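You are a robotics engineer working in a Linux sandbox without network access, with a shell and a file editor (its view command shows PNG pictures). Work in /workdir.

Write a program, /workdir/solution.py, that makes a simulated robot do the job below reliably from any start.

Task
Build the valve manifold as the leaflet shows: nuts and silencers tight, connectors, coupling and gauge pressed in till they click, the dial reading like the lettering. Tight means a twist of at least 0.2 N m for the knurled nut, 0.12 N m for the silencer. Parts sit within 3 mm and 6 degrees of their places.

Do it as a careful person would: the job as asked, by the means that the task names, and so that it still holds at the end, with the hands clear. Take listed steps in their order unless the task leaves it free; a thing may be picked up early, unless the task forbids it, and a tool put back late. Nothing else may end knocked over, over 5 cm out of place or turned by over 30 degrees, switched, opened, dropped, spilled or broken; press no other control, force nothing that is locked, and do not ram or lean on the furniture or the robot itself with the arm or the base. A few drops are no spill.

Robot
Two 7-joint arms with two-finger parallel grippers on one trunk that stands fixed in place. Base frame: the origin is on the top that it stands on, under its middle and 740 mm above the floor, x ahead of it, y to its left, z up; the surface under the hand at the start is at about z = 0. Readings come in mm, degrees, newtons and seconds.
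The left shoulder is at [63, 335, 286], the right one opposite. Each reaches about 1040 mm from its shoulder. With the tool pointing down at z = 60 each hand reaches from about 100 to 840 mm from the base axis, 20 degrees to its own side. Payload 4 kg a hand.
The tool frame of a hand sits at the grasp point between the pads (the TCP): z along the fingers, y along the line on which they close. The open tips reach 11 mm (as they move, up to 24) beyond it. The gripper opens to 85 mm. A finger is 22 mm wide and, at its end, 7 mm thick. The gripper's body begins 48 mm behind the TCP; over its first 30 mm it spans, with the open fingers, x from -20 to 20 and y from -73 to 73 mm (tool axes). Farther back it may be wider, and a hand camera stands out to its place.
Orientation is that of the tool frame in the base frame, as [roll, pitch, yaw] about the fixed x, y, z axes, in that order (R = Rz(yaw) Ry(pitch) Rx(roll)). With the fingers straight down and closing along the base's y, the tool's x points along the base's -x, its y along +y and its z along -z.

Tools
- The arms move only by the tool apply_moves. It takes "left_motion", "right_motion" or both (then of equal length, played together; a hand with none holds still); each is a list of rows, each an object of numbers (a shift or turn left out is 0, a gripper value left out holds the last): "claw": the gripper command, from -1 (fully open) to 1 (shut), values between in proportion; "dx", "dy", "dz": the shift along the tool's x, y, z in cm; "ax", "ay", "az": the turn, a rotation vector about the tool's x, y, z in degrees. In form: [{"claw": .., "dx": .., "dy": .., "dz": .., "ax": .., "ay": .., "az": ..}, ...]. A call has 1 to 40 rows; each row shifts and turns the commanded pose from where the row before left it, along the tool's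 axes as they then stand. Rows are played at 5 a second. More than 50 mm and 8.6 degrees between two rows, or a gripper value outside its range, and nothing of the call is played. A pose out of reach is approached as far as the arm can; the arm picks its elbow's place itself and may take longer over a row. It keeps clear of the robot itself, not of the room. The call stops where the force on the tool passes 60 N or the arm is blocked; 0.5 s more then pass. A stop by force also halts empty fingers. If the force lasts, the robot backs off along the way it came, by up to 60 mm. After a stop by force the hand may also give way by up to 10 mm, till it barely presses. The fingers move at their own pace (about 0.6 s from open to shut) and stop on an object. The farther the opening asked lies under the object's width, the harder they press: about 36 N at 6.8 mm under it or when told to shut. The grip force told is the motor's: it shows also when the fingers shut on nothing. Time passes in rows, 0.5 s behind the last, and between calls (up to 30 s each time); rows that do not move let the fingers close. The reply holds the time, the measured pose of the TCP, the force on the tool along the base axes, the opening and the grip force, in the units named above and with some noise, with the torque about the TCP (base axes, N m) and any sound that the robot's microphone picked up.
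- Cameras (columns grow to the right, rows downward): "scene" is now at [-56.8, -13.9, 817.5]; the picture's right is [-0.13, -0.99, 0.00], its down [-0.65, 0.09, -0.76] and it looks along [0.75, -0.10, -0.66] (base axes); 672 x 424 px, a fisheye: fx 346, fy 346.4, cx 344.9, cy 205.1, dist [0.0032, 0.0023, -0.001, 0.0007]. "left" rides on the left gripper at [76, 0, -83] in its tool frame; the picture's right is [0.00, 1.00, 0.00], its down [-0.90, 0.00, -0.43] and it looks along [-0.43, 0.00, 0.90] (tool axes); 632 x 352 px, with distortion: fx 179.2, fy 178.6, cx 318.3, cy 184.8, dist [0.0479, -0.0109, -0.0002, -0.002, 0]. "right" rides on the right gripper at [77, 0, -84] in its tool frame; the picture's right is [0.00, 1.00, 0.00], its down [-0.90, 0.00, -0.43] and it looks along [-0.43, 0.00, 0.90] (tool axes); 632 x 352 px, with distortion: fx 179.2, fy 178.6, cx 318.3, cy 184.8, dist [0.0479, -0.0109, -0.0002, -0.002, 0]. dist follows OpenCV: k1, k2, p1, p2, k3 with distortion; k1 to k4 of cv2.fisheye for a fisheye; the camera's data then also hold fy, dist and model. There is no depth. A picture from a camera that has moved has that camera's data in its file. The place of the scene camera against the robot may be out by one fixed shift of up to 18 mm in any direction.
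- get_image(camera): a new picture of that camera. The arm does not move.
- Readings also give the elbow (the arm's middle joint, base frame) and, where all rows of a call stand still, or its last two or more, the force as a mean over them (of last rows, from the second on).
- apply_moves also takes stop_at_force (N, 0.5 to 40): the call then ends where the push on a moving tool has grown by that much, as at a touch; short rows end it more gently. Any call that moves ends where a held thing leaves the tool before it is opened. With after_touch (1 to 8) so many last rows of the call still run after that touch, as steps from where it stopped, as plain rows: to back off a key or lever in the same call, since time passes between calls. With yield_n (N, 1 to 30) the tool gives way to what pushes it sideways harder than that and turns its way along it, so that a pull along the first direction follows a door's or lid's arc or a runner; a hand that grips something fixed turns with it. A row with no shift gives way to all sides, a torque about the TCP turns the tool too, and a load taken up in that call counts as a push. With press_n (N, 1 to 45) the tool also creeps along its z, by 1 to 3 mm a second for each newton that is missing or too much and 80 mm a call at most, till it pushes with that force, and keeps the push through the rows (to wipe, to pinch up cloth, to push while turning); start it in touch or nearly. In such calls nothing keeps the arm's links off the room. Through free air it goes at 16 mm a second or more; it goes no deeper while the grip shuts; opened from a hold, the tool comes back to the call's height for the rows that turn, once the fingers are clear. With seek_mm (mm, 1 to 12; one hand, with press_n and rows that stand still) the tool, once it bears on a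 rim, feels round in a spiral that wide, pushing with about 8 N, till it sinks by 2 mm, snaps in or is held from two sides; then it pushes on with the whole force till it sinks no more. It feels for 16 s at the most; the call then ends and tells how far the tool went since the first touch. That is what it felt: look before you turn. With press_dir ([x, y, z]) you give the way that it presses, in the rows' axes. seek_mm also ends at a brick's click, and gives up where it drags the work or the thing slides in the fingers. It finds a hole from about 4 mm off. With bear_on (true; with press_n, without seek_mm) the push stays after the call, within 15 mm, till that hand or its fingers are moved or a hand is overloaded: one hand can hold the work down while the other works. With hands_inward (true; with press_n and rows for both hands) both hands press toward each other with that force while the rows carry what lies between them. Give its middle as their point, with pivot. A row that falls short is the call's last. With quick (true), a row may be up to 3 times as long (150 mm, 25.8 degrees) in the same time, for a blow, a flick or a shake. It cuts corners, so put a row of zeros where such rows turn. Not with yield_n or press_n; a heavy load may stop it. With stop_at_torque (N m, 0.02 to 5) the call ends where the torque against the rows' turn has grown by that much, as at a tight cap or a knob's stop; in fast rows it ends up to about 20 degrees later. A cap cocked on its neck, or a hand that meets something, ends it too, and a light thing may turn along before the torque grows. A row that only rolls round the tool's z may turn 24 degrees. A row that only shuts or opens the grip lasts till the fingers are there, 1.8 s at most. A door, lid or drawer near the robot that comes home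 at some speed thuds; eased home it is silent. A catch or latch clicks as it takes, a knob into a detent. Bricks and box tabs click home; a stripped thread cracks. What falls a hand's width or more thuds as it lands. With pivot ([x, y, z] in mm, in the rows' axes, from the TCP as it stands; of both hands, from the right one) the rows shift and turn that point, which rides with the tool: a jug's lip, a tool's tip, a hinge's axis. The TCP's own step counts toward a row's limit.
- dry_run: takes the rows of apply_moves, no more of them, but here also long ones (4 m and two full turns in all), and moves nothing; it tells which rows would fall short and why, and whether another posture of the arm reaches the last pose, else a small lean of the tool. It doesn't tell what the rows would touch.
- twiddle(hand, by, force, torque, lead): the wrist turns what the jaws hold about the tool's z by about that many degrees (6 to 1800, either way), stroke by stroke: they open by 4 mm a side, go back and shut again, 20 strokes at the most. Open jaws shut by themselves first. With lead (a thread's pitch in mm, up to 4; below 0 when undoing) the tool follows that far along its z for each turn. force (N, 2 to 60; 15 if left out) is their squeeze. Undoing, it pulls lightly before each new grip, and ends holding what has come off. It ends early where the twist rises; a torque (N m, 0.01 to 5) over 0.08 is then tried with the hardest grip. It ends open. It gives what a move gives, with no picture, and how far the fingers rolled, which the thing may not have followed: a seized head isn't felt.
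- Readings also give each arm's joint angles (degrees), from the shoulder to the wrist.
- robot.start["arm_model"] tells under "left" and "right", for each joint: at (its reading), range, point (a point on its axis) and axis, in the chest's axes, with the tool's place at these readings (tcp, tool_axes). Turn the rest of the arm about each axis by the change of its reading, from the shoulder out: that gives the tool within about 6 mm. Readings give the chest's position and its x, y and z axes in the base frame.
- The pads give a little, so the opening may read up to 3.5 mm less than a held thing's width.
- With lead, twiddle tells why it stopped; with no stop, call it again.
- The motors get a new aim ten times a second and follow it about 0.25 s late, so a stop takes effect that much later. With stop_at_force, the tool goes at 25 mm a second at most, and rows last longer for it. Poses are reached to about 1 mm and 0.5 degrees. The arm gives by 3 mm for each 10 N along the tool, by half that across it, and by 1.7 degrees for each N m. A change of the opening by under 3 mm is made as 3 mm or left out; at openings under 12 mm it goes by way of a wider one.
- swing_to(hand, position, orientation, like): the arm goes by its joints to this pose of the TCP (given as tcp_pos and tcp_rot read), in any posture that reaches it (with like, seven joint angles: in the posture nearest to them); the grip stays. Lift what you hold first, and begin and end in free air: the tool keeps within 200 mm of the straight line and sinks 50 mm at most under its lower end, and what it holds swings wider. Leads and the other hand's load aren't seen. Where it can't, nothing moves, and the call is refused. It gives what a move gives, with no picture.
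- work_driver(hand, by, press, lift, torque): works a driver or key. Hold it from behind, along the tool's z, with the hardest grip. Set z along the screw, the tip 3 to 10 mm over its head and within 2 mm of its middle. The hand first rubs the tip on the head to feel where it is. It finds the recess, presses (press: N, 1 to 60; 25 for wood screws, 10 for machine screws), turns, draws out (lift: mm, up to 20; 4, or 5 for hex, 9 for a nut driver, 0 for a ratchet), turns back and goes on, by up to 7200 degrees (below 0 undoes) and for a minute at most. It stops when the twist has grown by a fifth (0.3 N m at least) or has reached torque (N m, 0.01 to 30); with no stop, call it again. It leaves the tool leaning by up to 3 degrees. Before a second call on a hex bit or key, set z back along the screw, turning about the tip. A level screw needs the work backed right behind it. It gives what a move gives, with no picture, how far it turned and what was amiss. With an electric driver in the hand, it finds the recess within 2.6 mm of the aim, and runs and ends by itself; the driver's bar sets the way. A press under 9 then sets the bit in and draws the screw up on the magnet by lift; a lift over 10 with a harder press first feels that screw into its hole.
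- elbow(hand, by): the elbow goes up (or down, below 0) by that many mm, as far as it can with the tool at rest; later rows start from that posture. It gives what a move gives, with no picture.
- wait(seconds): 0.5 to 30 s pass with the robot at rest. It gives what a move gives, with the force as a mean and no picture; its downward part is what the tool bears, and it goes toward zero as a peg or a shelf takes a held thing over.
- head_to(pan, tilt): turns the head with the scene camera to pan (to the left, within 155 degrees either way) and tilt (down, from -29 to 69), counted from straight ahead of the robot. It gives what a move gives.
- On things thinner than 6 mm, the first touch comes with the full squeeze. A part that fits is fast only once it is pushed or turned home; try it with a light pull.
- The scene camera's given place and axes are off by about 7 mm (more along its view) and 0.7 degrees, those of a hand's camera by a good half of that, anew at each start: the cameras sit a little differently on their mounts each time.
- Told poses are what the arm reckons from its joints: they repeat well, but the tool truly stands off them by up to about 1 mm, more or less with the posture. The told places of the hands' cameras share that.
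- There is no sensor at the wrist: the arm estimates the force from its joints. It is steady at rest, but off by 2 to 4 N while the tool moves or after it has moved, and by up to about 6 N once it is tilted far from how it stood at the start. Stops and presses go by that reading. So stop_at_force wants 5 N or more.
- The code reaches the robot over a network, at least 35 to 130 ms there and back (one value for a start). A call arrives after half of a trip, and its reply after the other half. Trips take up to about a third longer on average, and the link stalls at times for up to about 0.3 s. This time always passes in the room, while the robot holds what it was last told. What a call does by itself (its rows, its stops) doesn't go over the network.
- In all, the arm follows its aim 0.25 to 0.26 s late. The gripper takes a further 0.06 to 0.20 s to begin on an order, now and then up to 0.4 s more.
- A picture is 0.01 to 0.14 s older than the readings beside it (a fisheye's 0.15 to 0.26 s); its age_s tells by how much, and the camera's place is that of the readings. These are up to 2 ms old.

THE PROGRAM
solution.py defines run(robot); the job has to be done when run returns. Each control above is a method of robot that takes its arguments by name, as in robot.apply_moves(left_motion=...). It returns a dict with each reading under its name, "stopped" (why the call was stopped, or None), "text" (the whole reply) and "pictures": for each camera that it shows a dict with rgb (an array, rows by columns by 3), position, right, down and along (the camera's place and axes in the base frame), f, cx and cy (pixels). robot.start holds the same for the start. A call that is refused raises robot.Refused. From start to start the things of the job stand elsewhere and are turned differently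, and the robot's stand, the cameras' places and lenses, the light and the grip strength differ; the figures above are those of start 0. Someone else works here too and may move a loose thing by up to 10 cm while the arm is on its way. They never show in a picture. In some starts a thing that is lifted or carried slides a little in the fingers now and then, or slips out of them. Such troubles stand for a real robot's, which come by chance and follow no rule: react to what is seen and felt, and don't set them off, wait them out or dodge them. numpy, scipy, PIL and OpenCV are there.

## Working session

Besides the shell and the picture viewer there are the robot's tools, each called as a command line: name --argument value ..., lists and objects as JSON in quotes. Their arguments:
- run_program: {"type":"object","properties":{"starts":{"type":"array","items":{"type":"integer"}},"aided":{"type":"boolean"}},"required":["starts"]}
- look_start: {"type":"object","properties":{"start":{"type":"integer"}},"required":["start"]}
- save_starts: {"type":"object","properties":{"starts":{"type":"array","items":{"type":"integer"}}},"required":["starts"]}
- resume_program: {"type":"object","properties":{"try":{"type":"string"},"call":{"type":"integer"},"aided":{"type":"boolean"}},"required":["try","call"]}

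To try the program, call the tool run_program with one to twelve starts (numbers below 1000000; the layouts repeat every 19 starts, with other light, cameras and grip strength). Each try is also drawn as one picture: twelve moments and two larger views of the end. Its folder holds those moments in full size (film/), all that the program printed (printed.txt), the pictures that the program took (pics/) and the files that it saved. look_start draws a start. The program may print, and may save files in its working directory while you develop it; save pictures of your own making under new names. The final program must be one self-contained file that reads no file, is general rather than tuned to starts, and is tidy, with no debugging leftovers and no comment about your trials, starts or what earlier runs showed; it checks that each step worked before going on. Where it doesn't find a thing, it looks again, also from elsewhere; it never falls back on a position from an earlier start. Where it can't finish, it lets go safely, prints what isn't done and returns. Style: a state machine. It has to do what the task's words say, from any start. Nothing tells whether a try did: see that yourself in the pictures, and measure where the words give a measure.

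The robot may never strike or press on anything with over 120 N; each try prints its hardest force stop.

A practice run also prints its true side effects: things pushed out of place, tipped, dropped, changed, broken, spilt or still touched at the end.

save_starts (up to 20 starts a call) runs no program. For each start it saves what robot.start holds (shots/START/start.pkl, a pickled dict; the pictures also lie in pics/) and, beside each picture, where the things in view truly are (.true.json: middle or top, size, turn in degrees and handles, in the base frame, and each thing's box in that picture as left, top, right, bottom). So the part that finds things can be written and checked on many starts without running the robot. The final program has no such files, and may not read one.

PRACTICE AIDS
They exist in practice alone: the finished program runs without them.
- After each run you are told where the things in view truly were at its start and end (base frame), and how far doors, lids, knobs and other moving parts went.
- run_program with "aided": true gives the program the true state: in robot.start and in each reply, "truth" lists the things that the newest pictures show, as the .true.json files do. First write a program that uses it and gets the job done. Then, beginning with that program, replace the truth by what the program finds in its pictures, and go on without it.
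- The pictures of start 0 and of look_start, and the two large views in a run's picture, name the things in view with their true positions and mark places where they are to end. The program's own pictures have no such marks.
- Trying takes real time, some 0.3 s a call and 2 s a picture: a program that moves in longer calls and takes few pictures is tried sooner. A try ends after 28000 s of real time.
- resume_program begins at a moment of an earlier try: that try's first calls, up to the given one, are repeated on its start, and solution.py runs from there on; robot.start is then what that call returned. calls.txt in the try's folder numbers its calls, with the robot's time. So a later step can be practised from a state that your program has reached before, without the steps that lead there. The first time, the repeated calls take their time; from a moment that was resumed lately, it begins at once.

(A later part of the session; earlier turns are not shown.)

run_program --starts '[19,20,21,22,23,24,25,26,27,28]' --aided true

```text
start 19: the program ran to its end; ended at 36 s after 16 calls; force stops 0; side effects: none; picture: runs/008_start19/film.png
truly, at the start (base frame, mm): valve manifold middle [320.0, -192.0, 49.0], turned 3.0 degrees; seal plate middle [227.0, 262.0, 31.0], turned -88.0 degrees; valve body middle [302.0, 264.0, 37.0], turned -88.0 degrees; solenoid coil middle [400.0, 267.0, 38.0], turned -88.0 degrees; seal plate middle [229.0, 201.0, 31.0], turned -88.0 degrees; valve body middle [304.0, 203.0, 37.0], turned -88.0 degrees; solenoid coil middle [402.0, 206.0, 38.0], turned -88.0 degrees; seal plate middle [231.0, 140.0, 31.0], turned -88.0 degrees; valve body middle [306.0, 142.0, 37.0], turned -88.0 degrees; solenoid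 coil middle [404.0, 145.0, 38.0], turned -88.0 degrees; knurled nut middle [222.0, -339.0, 29.0], turned 180.0 degrees; coil connector middle [374.0, -508.0, 12.0], turned 4.0 degrees; knurled nut middle [222.0, -400.0, 29.0], turned 180.0 degrees; coil connector middle [175.0, -392.0, 12.0], turned -92.0 degrees; knurled nut middle [222.0, -461.0, 29.0], turned 180.0 degrees; coil connector middle [288.0, -461.0, 31.0], turned -90.0 degrees
truly, at the end (base frame, mm): valve manifold middle [320.0, -192.0, 49.0], turned 3.0 degrees; seal plate middle [227.0, 262.0, 31.0], turned -88.0 degrees; valve body middle [302.0, 264.0, 37.0], turned -88.0 degrees; solenoid coil middle [400.0, 267.0, 38.0], turned -88.0 degrees; seal plate middle [229.0, 201.0, 31.0], turned -88.0 degrees; valve body middle [304.0, 203.0, 37.0], turned -88.0 degrees; solenoid coil middle [402.0, 206.0, 38.0], turned -88.0 degrees; seal plate middle [231.0, 140.0, 31.0], turned -88.0 degrees; valve body middle [306.0, 142.0, 37.0], turned -88.0 degrees; solenoid coil middle [404.0, 145.0, 38.0], turned -88.0 degrees; knurled nut middle [222.0, -339.0, 29.0], turned 180.0 degrees; coil connector middle [374.0, -508.0, 12.0], turned 4.0 degrees; knurled nut middle [222.0, -400.0, 29.0], turned 180.0 degrees; coil connector middle [175.0, -392.0, 12.0], turned -92.0 degrees; knurled nut middle [222.0, -461.0, 29.0], turned 180.0 degrees; coil connector middle [288.0, -461.0, 31.0], turned -90.0 degrees
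[] 1.6
[] 3.3
[] 5.0
t31.3 p[130.2, 540.3, 360.2] r[179.9, 0.0, -110.1] F[-1.0, -0.2, -1.5] T[-0.09, -0.12, 0.11] w85.0 g0.0 st:None t31.3 p[270.6, -259.7, 359.9] r[-179.9, 0.0, -0.1] F[-0.8, -0.4, 0.1] T[0.08, -0.12, 0.19] w85.0 g0.1 st:None [-79.3, -12.5, -5.6, 107.3, -1.1, 85.1, -175.9] [19.4, -12.6, 1.0, 107.5, 0.1, 85.0, -18.5]

start 20: the program ran to its end; ended at 36 s after 16 calls; force stops 0; side effects: none; picture: runs/008_start20/film.png
truly, at the start (base frame, mm): valve manifold middle [204.0, -4.0, 49.0], turned -91.0 degrees; seal plate middle [189.0, 361.0, 31.0], turned -102.0 degrees; valve body middle [263.0, 346.0, 37.0], turned -102.0 degrees; solenoid coil middle [359.0, 325.0, 38.0], turned -102.0 degrees; seal plate middle [177.0, 301.0, 31.0], turned -102.0 degrees; valve body middle [250.0, 286.0, 37.0], turned -102.0 degrees; solenoid coil middle [346.0, 266.0, 38.0], turned -102.0 degrees; seal plate middle [164.0, 242.0, 31.0], turned -102.0 degrees; valve body middle [238.0, 226.0, 37.0], turned -102.0 degrees; solenoid coil middle [333.0, 206.0, 38.0], turned -102.0 degrees; knurled nut middle [172.0, -289.0, 29.0], turned 180.0 degrees; coil connector middle [238.0, -289.0, 31.0], turned -90.0 degrees; knurled nut middle [172.0, -350.0, 29.0], turned 180.0 degrees; coil connector middle [238.0, -350.0, 31.0], turned -90.0 degrees; knurled nut middle [172.0, -411.0, 29.0], turned 180.0 degrees; coil connector middle [238.0, -411.0, 31.0], turned -90.0 degrees
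truly, at the end (base frame, mm): valve manifold middle [204.0, -4.0, 49.0], turned -91.0 degrees; seal plate middle [189.0, 361.0, 31.0], turned -102.0 degrees; valve body middle [263.0, 346.0, 37.0], turned -102.0 degrees; solenoid coil middle [359.0, 325.0, 38.0], turned -102.0 degrees; seal plate middle [177.0, 301.0, 31.0], turned -102.0 degrees; valve body middle [250.0, 286.0, 37.0], turned -102.0 degrees; solenoid coil middle [346.0, 266.0, 38.0], turned -102.0 degrees; seal plate middle [164.0, 242.0, 31.0], turned -102.0 degrees; valve body middle [238.0, 226.0, 37.0], turned -102.0 degrees; solenoid coil middle [333.0, 206.0, 38.0], turned -102.0 degrees; knurled nut middle [172.0, -289.0, 29.0], turned 180.0 degrees; coil connector middle [238.0, -289.0, 31.0], turned -90.0 degrees; knurled nut middle [172.0, -350.0, 29.0], turned 180.0 degrees; coil connector middle [238.0, -350.0, 31.0], turned -90.0 degrees; knurled nut middle [172.0, -411.0, 29.0], turned 180.0 degrees; coil connector middle [238.0, -411.0, 31.0], turned -90.0 degrees
[] 1.7
[] 3.3
[] 4.9
t32.2 p[130.2, 540.0, 360.2] r[-179.9, 0.0, -110.1] F[0.3, -4.4, 0.8] T[0.58, -0.1, 0.03] w85.3 g0.0 st:None t32.2 p[270.7, -259.9, 359.8] r[180.0, 0.0, 0.3] F[1.9, 0.9, 0.2] T[-0.15, 0.33, 0.11] w85.3 g0.1 st:None [-80.6, -12.5, -6.4, 107.3, -1.5, 85.1, -175.4] [15.2, -12.5, -2.1, 107.4, -0.4, 85.0, -17.0]

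start 21: the program ran to its end; ended at 37 s after 16 calls; force stops 0; side effects: none; picture: runs/008_start21/film.png
truly, at the start (base frame, mm): valve manifold middle [318.0, 75.0, 49.0], turned -24.0 degrees; seal plate middle [221.0, 394.0, 31.0], turned -81.0 degrees; valve body middle [295.0, 405.0, 37.0], turned -81.0 degrees; solenoid coil middle [392.0, 420.0, 38.0], turned -81.0 degrees; seal plate middle [230.0, 333.0, 31.0], turned -81.0 degrees; valve body middle [304.0, 345.0, 37.0], turned -81.0 degrees; solenoid coil middle [401.0, 360.0, 38.0], turned -81.0 degrees; seal plate middle [239.0, 273.0, 31.0], turned -81.0 degrees; valve body middle [314.0, 284.0, 37.0], turned -81.0 degrees; solenoid coil middle [410.0, 299.0, 38.0], turned -81.0 degrees; knurled nut middle [222.0, -239.0, 29.0], turned 180.0 degrees; coil connector middle [321.0, -185.0, 12.0], turned 16.0 degrees; knurled nut middle [222.0, -300.0, 29.0], turned 180.0 degrees; coil connector middle [288.0, -300.0, 31.0], turned -90.0 degrees; knurled nut middle [222.0, -361.0, 29.0], turned 180.0 degrees; coil connector middle [288.0, -361.0, 31.0], turned -90.0 degrees
truly, at the end (base frame, mm): valve manifold middle [318.0, 75.0, 49.0], turned -24.0 degrees; seal plate middle [221.0, 394.0, 31.0], turned -81.0 degrees; valve body middle [295.0, 405.0, 37.0], turned -81.0 degrees; solenoid coil middle [392.0, 420.0, 38.0], turned -81.0 degrees; seal plate middle [230.0, 333.0, 31.0], turned -81.0 degrees; valve body middle [304.0, 345.0, 37.0], turned -81.0 degrees; solenoid coil middle [401.0, 360.0, 38.0], turned -81.0 degrees; seal plate middle [239.0, 273.0, 31.0], turned -81.0 degrees; valve body middle [314.0, 284.0, 37.0], turned -81.0 degrees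; solenoid coil middle [410.0, 299.0, 38.0], turned -81.0 degrees; knurled nut middle [222.0, -239.0, 29.0], turned 180.0 degrees; coil connector middle [321.0, -185.0, 12.0], turned 16.0 degrees; knurled nut middle [222.0, -300.0, 29.0], turned 180.0 degrees; coil connector middle [288.0, -300.0, 31.0], turned -90.0 degrees; knurled nut middle [222.0, -361.0, 29.0], turned 180.0 degrees; coil connector middle [288.0, -361.0, 31.0], turned -90.0 degrees
[] 1.3
[] 2.9
[] 4.5
t32.3 p[130.3, 540.2, 360.0] r[179.8, 0.0, -110.1] F[-1.2, -1.1, -0.2] T[0.2, -0.21, 0.02] w85.2 g0.1 st:None t32.3 p[269.7, -260.5, 360.0] r[179.8, -0.1, 0.0] F[-1.7, -0.8, 0.5] T[0.24, -0.31, 0.0] w85.2 g0.0 st:None [-82.2, -12.5, -7.8, 107.3, -1.5, 85.2, -175.3] [16.3, -12.7, -1.5, 107.6, -0.1, 85.1, -17.7]

start 22: the program ran to its end; ended at 34 s after 16 calls; force stops 0; side effects: none; picture: runs/008_start22/film.png
truly, at the start (base frame, mm): valve manifold middle [259.0, -194.0, 49.0], turned -48.0 degrees; seal plate middle [216.0, 178.0, 31.0], turned -80.0 degrees; valve body middle [289.0, 192.0, 37.0], turned -80.0 degrees; solenoid coil middle [386.0, 210.0, 38.0], turned -80.0 degrees; seal plate middle [227.0, 118.0, 31.0], turned -80.0 degrees; valve body middle [300.0, 132.0, 37.0], turned -80.0 degrees; solenoid coil middle [397.0, 150.0, 38.0], turned -80.0 degrees; seal plate middle [238.0, 58.0, 31.0], turned -80.0 degrees; valve body middle [311.0, 72.0, 37.0], turned -80.0 degrees; solenoid coil middle [408.0, 90.0, 38.0], turned -80.0 degrees; knurled nut middle [222.0, -439.0, 29.0], turned 180.0 degrees; coil connector middle [462.0, -400.0, 12.0], turned 159.0 degrees; knurled nut middle [222.0, -500.0, 29.0], turned 180.0 degrees; coil connector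 middle [288.0, -500.0, 31.0], turned -90.0 degrees; knurled nut middle [222.0, -561.0, 29.0], turned 180.0 degrees; coil connector middle [288.0, -561.0, 31.0], turned -90.0 degrees
truly, at the end (base frame, mm): valve manifold middle [259.0, -194.0, 49.0], turned -48.0 degrees; seal plate middle [216.0, 178.0, 31.0], turned -80.0 degrees; valve body middle [289.0, 192.0, 37.0], turned -80.0 degrees; solenoid coil middle [386.0, 210.0, 38.0], turned -80.0 degrees; seal plate middle [227.0, 118.0, 31.0], turned -80.0 degrees; valve body middle [300.0, 132.0, 37.0], turned -80.0 degrees; solenoid coil middle [397.0, 150.0, 38.0], turned -80.0 degrees; seal plate middle [238.0, 58.0, 31.0], turned -80.0 degrees; valve body middle [311.0, 72.0, 37.0], turned -80.0 degrees; solenoid coil middle [408.0, 90.0, 38.0], turned -80.0 degrees; knurled nut middle [222.0, -439.0, 29.0], turned 180.0 degrees; coil connector middle [462.0, -400.0, 12.0], turned 159.0 degrees; knurled nut middle [222.0, -500.0, 29.0], turned 180.0 degrees; coil connector middle [288.0, -500.0, 31.0], turned -90.0 degrees; knurled nut middle [222.0, -561.0, 29.0], turned 180.0 degrees; coil connector middle [288.0, -561.0, 31.0], turned -90.0 degrees
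[] 1.3
[] 3.0
[] 4.7
t29.5 p[130.4, 539.6, 359.9] r[180.0, -0.1, -110.1] F[0.1, -0.2, 0.2] T[0.1, -0.06, -0.04] w85.2 g0.1 st:None t29.5 p[270.1, -260.4, 359.4] r[-179.7, 0.1, -0.1] F[0.2, 0.1, 0.4] T[-0.02, 0.21, 0.02] w85.2 g0.0 st:None [-80.9, -12.5, -6.7, 107.3, -1.4, 85.2, -175.4] [18.2, -12.6, 0.4, 107.6, -0.2, 85.0, -17.9]

start 23: the program ran to its end; ended at 23 s after 16 calls; force stops 0; side effects: none; picture: runs/008_start23/film.png
truly, at the start (base frame, mm): valve manifold middle [428.0, 308.0, 49.0], turned 5.0 degrees; seal plate middle [629.0, 613.0, 31.0], turned -137.0 degrees; valve body middle [680.0, 558.0, 37.0], turned -137.0 degrees; solenoid coil middle [747.0, 486.0, 38.0], turned -137.0 degrees; seal plate middle [584.0, 571.0, 31.0], turned -137.0 degrees; valve body middle [636.0, 516.0, 37.0], turned -137.0 degrees; solenoid coil middle [702.0, 444.0, 38.0], turned -137.0 degrees; seal plate middle [540.0, 529.0, 31.0], turned -137.0 degrees; valve body middle [591.0, 474.0, 37.0], turned -137.0 degrees; solenoid coil middle [658.0, 403.0, 38.0], turned -137.0 degrees; knurled nut middle [199.0, 157.0, 29.0], turned 138.0 degrees; coil connector middle [247.0, 113.0, 31.0], turned -132.0 degrees; knurled nut middle [158.0, 112.0, 29.0], turned 138.0 degrees; coil connector middle [374.0, 65.0, 12.0], turned 110.0 degrees; knurled nut middle [117.0, 67.0, 29.0], turned 138.0 degrees; coil connector middle [165.0, 22.0, 31.0], turned -132.0 degrees
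truly, at the end (base frame, mm): valve manifold middle [428.0, 308.0, 49.0], turned 5.0 degrees; seal plate middle [629.0, 613.0, 31.0], turned -137.0 degrees; valve body middle [680.0, 558.0, 37.0], turned -137.0 degrees; solenoid coil middle [747.0, 486.0, 38.0], turned -137.0 degrees; seal plate middle [584.0, 571.0, 31.0], turned -137.0 degrees; valve body middle [636.0, 516.0, 37.0], turned -137.0 degrees; solenoid coil middle [702.0, 444.0, 38.0], turned -137.0 degrees; seal plate middle [540.0, 529.0, 31.0], turned -137.0 degrees; valve body middle [591.0, 474.0, 37.0], turned -137.0 degrees; solenoid coil middle [658.0, 403.0, 38.0], turned -137.0 degrees; knurled nut middle [199.0, 157.0, 29.0], turned 138.0 degrees; coil connector middle [247.0, 113.0, 31.0], turned -132.0 degrees; knurled nut middle [158.0, 112.0, 29.0], turned 138.0 degrees; coil connector middle [374.0, 65.0, 12.0], turned 110.0 degrees; knurled nut middle [117.0, 67.0, 29.0], turned 138.0 degrees; coil connector middle [165.0, 22.0, 31.0], turned -132.0 degrees
[] 1.8
[] 3.5
[] 5.1
t18.4 p[130.2, 539.7, 359.9] r[-179.9, 0.1, -110.2] F[-0.6, 1.1, -0.5] T[-0.28, 0.04, 0.05] w85.1 g0.1 st:None t18.4 p[270.3, -259.7, 360.0] r[179.9, 0.0, -0.1] F[-0.7, 1.8, -0.3] T[-0.07, -0.11, 0.27] w85.1 g0.0 st:None [-81.2, -12.6, -6.8, 107.4, -1.6, 85.1, -175.1] [18.3, -12.6, 0.0, 107.5, 0.1, 85.0, -18.4]

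start 24: the program ran to its end; ended at 35 s after 16 calls; force stops 0; side effects: none; picture: runs/008_start24/film.png
truly, at the start (base frame, mm): valve manifold middle [224.0, 46.0, 49.0], turned -128.0 degrees; seal plate middle [185.0, 464.0, 31.0], turned -94.0 degrees; valve body middle [259.0, 459.0, 37.0], turned -94.0 degrees; solenoid coil middle [357.0, 452.0, 38.0], turned -94.0 degrees; seal plate middle [181.0, 403.0, 31.0], turned -94.0 degrees; valve body middle [256.0, 398.0, 37.0], turned -94.0 degrees; solenoid coil middle [353.0, 392.0, 38.0], turned -94.0 degrees; seal plate middle [177.0, 342.0, 31.0], turned -94.0 degrees; valve body middle [252.0, 337.0, 37.0], turned -94.0 degrees; solenoid coil middle [349.0, 331.0, 38.0], turned -94.0 degrees; knurled nut middle [172.0, -189.0, 29.0], turned 180.0 degrees; coil connector middle [238.0, -189.0, 31.0], turned -90.0 degrees; knurled nut middle [172.0, -250.0, 29.0], turned 180.0 degrees; coil connector middle [445.0, -202.0, 12.0], turned 123.0 degrees; knurled nut middle [172.0, -311.0, 29.0], turned 180.0 degrees; coil connector middle [445.0, -331.0, 12.0], turned -66.0 degrees
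truly, at the end (base frame, mm): valve manifold middle [224.0, 46.0, 49.0], turned -128.0 degrees; seal plate middle [185.0, 464.0, 31.0], turned -94.0 degrees; valve body middle [259.0, 459.0, 37.0], turned -94.0 degrees; solenoid coil middle [357.0, 452.0, 38.0], turned -94.0 degrees; seal plate middle [181.0, 403.0, 31.0], turned -94.0 degrees; valve body middle [256.0, 398.0, 37.0], turned -94.0 degrees; solenoid coil middle [353.0, 392.0, 38.0], turned -94.0 degrees; seal plate middle [177.0, 342.0, 31.0], turned -94.0 degrees; valve body middle [252.0, 337.0, 37.0], turned -94.0 degrees; solenoid coil middle [349.0, 331.0, 38.0], turned -94.0 degrees; knurled nut middle [172.0, -189.0, 29.0], turned 180.0 degrees; coil connector middle [238.0, -189.0, 31.0], turned -90.0 degrees; knurled nut middle [172.0, -250.0, 29.0], turned 180.0 degrees; coil connector middle [445.0, -202.0, 12.0], turned 123.0 degrees; knurled nut middle [172.0, -311.0, 29.0], turned 180.0 degrees; coil connector middle [445.0, -331.0, 12.0], turned -66.0 degrees
[] 1.6
[] 3.3
[] 4.9
t31.0 p[130.2, 540.0, 360.6] r[-179.9, 0.2, -110.2] F[-1.4, -0.2, 0.1] T[0.07, -0.18, 0.01] w85.3 g0.0 st:None t31.0 p[270.2, -260.1, 360.0] r[-179.9, -0.2, 0.0] F[-0.8, 1.6, -0.8] T[-0.28, -0.05, 0.09] w85.3 g0.0 st:None [-80.2, -12.7, -6.0, 107.4, -1.4, 85.0, -175.4] [16.0, -12.7, -1.5, 107.6, -0.3, 84.9, -17.4]

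start 25: the program ran to its end; ended at 25 s after 16 calls; force stops 0; side effects: none; picture: runs/008_start25/film.png
truly, at the start (base frame, mm): valve manifold middle [480.0, 303.0, 49.0], turned 93.0 degrees; seal plate middle [619.0, 602.0, 31.0], turned -129.0 degrees; valve body middle [678.0, 555.0, 37.0], turned -129.0 degrees; solenoid coil middle [754.0, 494.0, 38.0], turned -129.0 degrees; seal plate middle [581.0, 554.0, 31.0], turned -129.0 degrees; valve body middle [640.0, 508.0, 37.0], turned -129.0 degrees; solenoid coil middle [716.0, 447.0, 38.0], turned -129.0 degrees; seal plate middle [543.0, 507.0, 31.0], turned -129.0 degrees; valve body middle [602.0, 460.0, 37.0], turned -129.0 degrees; solenoid coil middle [678.0, 399.0, 38.0], turned -129.0 degrees; knurled nut middle [200.0, 169.0, 29.0], turned 135.0 degrees; coil connector middle [247.0, 122.0, 31.0], turned -135.0 degrees; knurled nut middle [157.0, 126.0, 29.0], turned 135.0 degrees; coil connector middle [385.0, 47.0, 12.0], turned 164.0 degrees; knurled nut middle [114.0, 83.0, 29.0], turned 135.0 degrees; coil connector middle [128.0, -25.0, 19.0], turned 108.0 degrees
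truly, at the end (base frame, mm): valve manifold middle [480.0, 303.0, 49.0], turned 93.0 degrees; seal plate middle [619.0, 602.0, 31.0], turned -129.0 degrees; valve body middle [678.0, 555.0, 37.0], turned -129.0 degrees; solenoid coil middle [754.0, 494.0, 38.0], turned -129.0 degrees; seal plate middle [581.0, 554.0, 31.0], turned -129.0 degrees; valve body middle [640.0, 508.0, 37.0], turned -129.0 degrees; solenoid coil middle [716.0, 447.0, 38.0], turned -129.0 degrees; seal plate middle [543.0, 507.0, 31.0], turned -129.0 degrees; valve body middle [602.0, 460.0, 37.0], turned -129.0 degrees; solenoid coil middle [678.0, 399.0, 38.0], turned -129.0 degrees; knurled nut middle [200.0, 169.0, 29.0], turned 135.0 degrees; coil connector middle [247.0, 122.0, 31.0], turned -135.0 degrees; knurled nut middle [157.0, 126.0, 29.0], turned 135.0 degrees; coil connector middle [385.0, 47.0, 12.0], turned 164.0 degrees; knurled nut middle [114.0, 83.0, 29.0], turned 135.0 degrees; coil connector middle [128.0, -25.0, 19.0], turned 108.0 degrees
[] 1.9
[] 3.6
[] 5.2
t20.3 p[130.4, 539.6, 359.7] r[-179.7, 0.0, -110.0] F[-1.5, -2.0, 1.0] T[0.29, -0.31, 0.0] w85.0 g0.0 st:None t20.3 p[270.4, -260.1, 359.9] r[-179.9, -0.2, -0.1] F[0.2, 1.2, 0.3] T[-0.12, 0.1, 0.04] w85.0 g0.0 st:None [-80.8, -12.6, -6.3, 107.4, -1.7, 85.1, -175.2] [17.5, -12.7, -0.3, 107.6, -0.1, 84.9, -17.9]

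start 26: the program ran to its end; ended at 39 s after 16 calls; force stops 0; side effects: none; picture: runs/008_start26/film.png
truly, at the start (base frame, mm): valve manifold middle [167.0, 17.0, 49.0], turned -72.0 degrees; seal plate middle [168.0, 404.0, 31.0], turned -86.0 degrees; valve body middle [243.0, 409.0, 37.0], turned -86.0 degrees; solenoid coil middle [340.0, 416.0, 38.0], turned -86.0 degrees; seal plate middle [172.0, 343.0, 31.0], turned -86.0 degrees; valve body middle [247.0, 348.0, 37.0], turned -86.0 degrees; solenoid coil middle [345.0, 355.0, 38.0], turned -86.0 degrees; seal plate middle [177.0, 282.0, 31.0], turned -86.0 degrees; valve body middle [251.0, 287.0, 37.0], turned -86.0 degrees; solenoid coil middle [349.0, 294.0, 38.0], turned -86.0 degrees; knurled nut middle [172.0, -189.0, 29.0], turned 180.0 degrees; coil connector middle [238.0, -189.0, 31.0], turned -90.0 degrees; knurled nut middle [172.0, -250.0, 29.0], turned 180.0 degrees; coil connector middle [447.0, -261.0, 12.0], turned -87.0 degrees; knurled nut middle [172.0, -311.0, 29.0], turned 180.0 degrees; coil connector middle [238.0, -311.0, 31.0], turned -90.0 degrees
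truly, at the end (base frame, mm): valve manifold middle [167.0, 17.0, 49.0], turned -72.0 degrees; seal plate middle [168.0, 404.0, 31.0], turned -86.0 degrees; valve body middle [243.0, 409.0, 37.0], turned -86.0 degrees; solenoid coil middle [340.0, 416.0, 38.0], turned -86.0 degrees; seal plate middle [172.0, 343.0, 31.0], turned -86.0 degrees; valve body middle [247.0, 348.0, 37.0], turned -86.0 degrees; solenoid coil middle [345.0, 355.0, 38.0], turned -86.0 degrees; seal plate middle [177.0, 282.0, 31.0], turned -86.0 degrees; valve body middle [251.0, 287.0, 37.0], turned -86.0 degrees; solenoid coil middle [349.0, 294.0, 38.0], turned -86.0 degrees; knurled nut middle [172.0, -189.0, 29.0], turned 180.0 degrees; coil connector middle [238.0, -189.0, 31.0], turned -90.0 degrees; knurled nut middle [172.0, -250.0, 29.0], turned 180.0 degrees; coil connector middle [447.0, -261.0, 12.0], turned -87.0 degrees; knurled nut middle [172.0, -311.0, 29.0], turned 180.0 degrees; coil connector middle [238.0, -311.0, 31.0], turned -90.0 degrees
[] 1.8
[] 3.6
[] 5.3
t34.0 p[130.2, 540.1, 359.6] r[180.0, -0.1, -110.0] F[-1.6, -0.4, 0.2] T[0.04, -0.11, 0.0] w85.3 g0.0 st:None t34.0 p[269.7, -260.2, 360.2] r[-180.0, -0.1, 0.2] F[-0.2, 0.1, 0.1] T[-0.12, 0.29, 0.03] w85.3 g0.0 st:None [-81.8, -12.4, -7.4, 107.3, -1.5, 85.2, -175.3] [15.2, -12.7, -2.1, 107.5, -0.4, 85.1, -17.0]

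start 27: the program ran to its end; ended at 23 s after 16 calls; force stops 0; side effects: none; picture: runs/008_start27/film.png
truly, at the start (base frame, mm): valve manifold middle [409.0, 258.0, 49.0], turned -136.0 degrees; seal plate middle [575.0, 544.0, 31.0], turned -127.0 degrees; valve body middle [635.0, 500.0, 37.0], turned -127.0 degrees; solenoid coil middle [713.0, 441.0, 38.0], turned -127.0 degrees; seal plate middle [538.0, 496.0, 31.0], turned -127.0 degrees; valve body middle [598.0, 451.0, 37.0], turned -127.0 degrees; solenoid coil middle [677.0, 392.0, 38.0], turned -127.0 degrees; seal plate middle [502.0, 447.0, 31.0], turned -127.0 degrees; valve body middle [562.0, 402.0, 37.0], turned -127.0 degrees; solenoid coil middle [640.0, 343.0, 38.0], turned -127.0 degrees; knurled nut middle [200.0, 169.0, 29.0], turned 135.0 degrees; coil connector middle [247.0, 122.0, 31.0], turned -135.0 degrees; knurled nut middle [157.0, 126.0, 29.0], turned 135.0 degrees; coil connector middle [108.0, 145.0, 12.0], turned 43.0 degrees; knurled nut middle [114.0, 83.0, 29.0], turned 135.0 degrees; coil connector middle [161.0, 36.0, 31.0], turned -135.0 degrees
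truly, at the end (base frame, mm): valve manifold middle [409.0, 258.0, 49.0], turned -136.0 degrees; seal plate middle [575.0, 544.0, 31.0], turned -127.0 degrees; valve body middle [635.0, 500.0, 37.0], turned -127.0 degrees; solenoid coil middle [713.0, 441.0, 38.0], turned -127.0 degrees; seal plate middle [538.0, 496.0, 31.0], turned -127.0 degrees; valve body middle [598.0, 451.0, 37.0], turned -127.0 degrees; solenoid coil middle [677.0, 392.0, 38.0], turned -127.0 degrees; seal plate middle [502.0, 447.0, 31.0], turned -127.0 degrees; valve body middle [562.0, 402.0, 37.0], turned -127.0 degrees; solenoid coil middle [640.0, 343.0, 38.0], turned -127.0 degrees; knurled nut middle [200.0, 169.0, 29.0], turned 135.0 degrees; coil connector middle [247.0, 122.0, 31.0], turned -135.0 degrees; knurled nut middle [157.0, 126.0, 29.0], turned 135.0 degrees; coil connector middle [108.0, 145.0, 12.0], turned 43.0 degrees; knurled nut middle [114.0, 83.0, 29.0], turned 135.0 degrees; coil connector middle [161.0, 36.0, 31.0], turned -135.0 degrees
[] 1.6
[] 3.2
[] 4.8
t18.7 p[130.2, 540.1, 359.7] r[-180.0, 0.1, -110.0] F[1.4, 0.1, -1.7] T[-0.04, 0.16, 0.33] w85.1 g0.0 st:None t18.7 p[270.1, -259.8, 360.1] r[-179.9, 0.0, 0.0] F[0.3, 1.3, 0.3] T[-0.13, 0.05, -0.1] w85.1 g0.1 st:None [-81.0, -12.6, -6.7, 107.4, -1.5, 85.0, -175.4] [16.9, -12.6, -0.8, 107.5, -0.3, 85.0, -17.6]

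start 28: the program ran to its end; ended at 34 s after 16 calls; force stops 0; side effects: none; picture: runs/008_start28/film.png
truly, at the start (base frame, mm): valve manifold middle [247.0, -199.0, 49.0], turned -51.0 degrees; seal plate middle [235.0, 203.0, 31.0], turned -108.0 degrees; valve body middle [307.0, 181.0, 37.0], turned -108.0 degrees; solenoid coil middle [400.0, 151.0, 38.0], turned -108.0 degrees; seal plate middle [217.0, 145.0, 31.0], turned -108.0 degrees; valve body middle [289.0, 123.0, 37.0], turned -108.0 degrees; solenoid coil middle [382.0, 93.0, 38.0], turned -108.0 degrees; seal plate middle [199.0, 87.0, 31.0], turned -108.0 degrees; valve body middle [270.0, 64.0, 37.0], turned -108.0 degrees; solenoid coil middle [364.0, 35.0, 38.0], turned -108.0 degrees; knurled nut middle [222.0, -439.0, 29.0], turned 180.0 degrees; coil connector middle [288.0, -439.0, 31.0], turned -90.0 degrees; knurled nut middle [222.0, -500.0, 29.0], turned 180.0 degrees; coil connector middle [288.0, -500.0, 31.0], turned -90.0 degrees; knurled nut middle [222.0, -561.0, 29.0], turned 180.0 degrees; coil connector middle [288.0, -561.0, 31.0], turned -90.0 degrees
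truly, at the end (base frame, mm): valve manifold middle [247.0, -199.0, 49.0], turned -51.0 degrees; seal plate middle [235.0, 203.0, 31.0], turned -108.0 degrees; valve body middle [307.0, 181.0, 37.0], turned -108.0 degrees; solenoid coil middle [400.0, 151.0, 38.0], turned -108.0 degrees; seal plate middle [217.0, 145.0, 31.0], turned -108.0 degrees; valve body middle [289.0, 123.0, 37.0], turned -108.0 degrees; solenoid coil middle [382.0, 93.0, 38.0], turned -108.0 degrees; seal plate middle [199.0, 87.0, 31.0], turned -108.0 degrees; valve body middle [270.0, 64.0, 37.0], turned -108.0 degrees; solenoid coil middle [364.0, 35.0, 38.0], turned -108.0 degrees; knurled nut middle [222.0, -439.0, 29.0], turned 180.0 degrees; coil connector middle [288.0, -439.0, 31.0], turned -90.0 degrees; knurled nut middle [222.0, -500.0, 29.0], turned 180.0 degrees; coil connector middle [288.0, -500.0, 31.0], turned -90.0 degrees; knurled nut middle [222.0, -561.0, 29.0], turned 180.0 degrees; coil connector middle [288.0, -561.0, 31.0], turned -90.0 degrees
[] 1.6
[] 3.2
[] 4.8
t29.9 p[129.9, 539.8, 360.4] r[179.9, 0.3, -110.2] F[1.7, -1.3, -0.1] T[-0.17, 0.24, -0.28] w85.1 g0.0 st:None t29.9 p[270.3, -259.7, 360.1] r[-179.9, 0.0, -0.2] F[1.3, 2.1, -1.5] T[-0.13, 0.03, 0.02] w85.1 g0.0 st:None [-80.4, -12.8, -6.4, 107.5, -1.3, 85.0, -175.5] [16.9, -12.6, -0.9, 107.5, -0.2, 85.1, -17.9]
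```

```bash
cd /workdir; ls -la --time-style=full-iso runs/*/shots.pkl runs/*/solution.py | cut -c30- | tail -22
```

```text
8062 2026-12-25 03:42:40.268091197 +0000 runs/007_start16/shots.pkl
7743 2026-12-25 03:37:25.882081225 +0000 runs/007_start16/solution.py
8832 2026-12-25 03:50:25.408970528 +0000 runs/008_start19/shots.pkl
7446 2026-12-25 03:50:01.649527844 +0000 runs/008_start19/solution.py
8830 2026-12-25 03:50:03.020112364 +0000 runs/008_start20/shots.pkl
7446 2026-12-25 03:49:35.288386633 +0000 runs/008_start20/solution.py
8839 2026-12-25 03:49:35.381137141 +0000 runs/008_start21/shots.pkl
7446 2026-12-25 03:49:06.776739287 +0000 runs/008_start21/solution.py
8834 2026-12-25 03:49:31.888256536 +0000 runs/008_start22/shots.pkl
7446 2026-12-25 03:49:05.794565814 +0000 runs/008_start22/solution.py
8830 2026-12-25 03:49:28.716110724 +0000 runs/008_start23/shots.pkl
7446 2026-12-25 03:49:07.443301861 +0000 runs/008_start23/solution.py
8837 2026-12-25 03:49:38.980111214 +0000 runs/008_start24/shots.pkl
7446 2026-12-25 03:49:06.707407004 +0000 runs/008_start24/solution.py
8828 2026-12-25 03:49:59.648112203 +0000 runs/008_start25/shots.pkl
7446 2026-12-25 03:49:39.214096123 +0000 runs/008_start25/solution.py
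8838 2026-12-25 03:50:03.192592213 +0000 runs/008_start26/shots.pkl
7446 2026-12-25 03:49:35.553570768 +0000 runs/008_start26/solution.py
8826 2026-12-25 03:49:55.488112004 +0000 runs/008_start27/shots.pkl
7446 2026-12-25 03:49:35.110516448 +0000 runs/008_start27/solution.py
8836 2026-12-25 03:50:24.172113375 +0000 runs/008_start28/shots.pkl
7446 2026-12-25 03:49:59.501384953 +0000 runs/008_start28/solution.py
```

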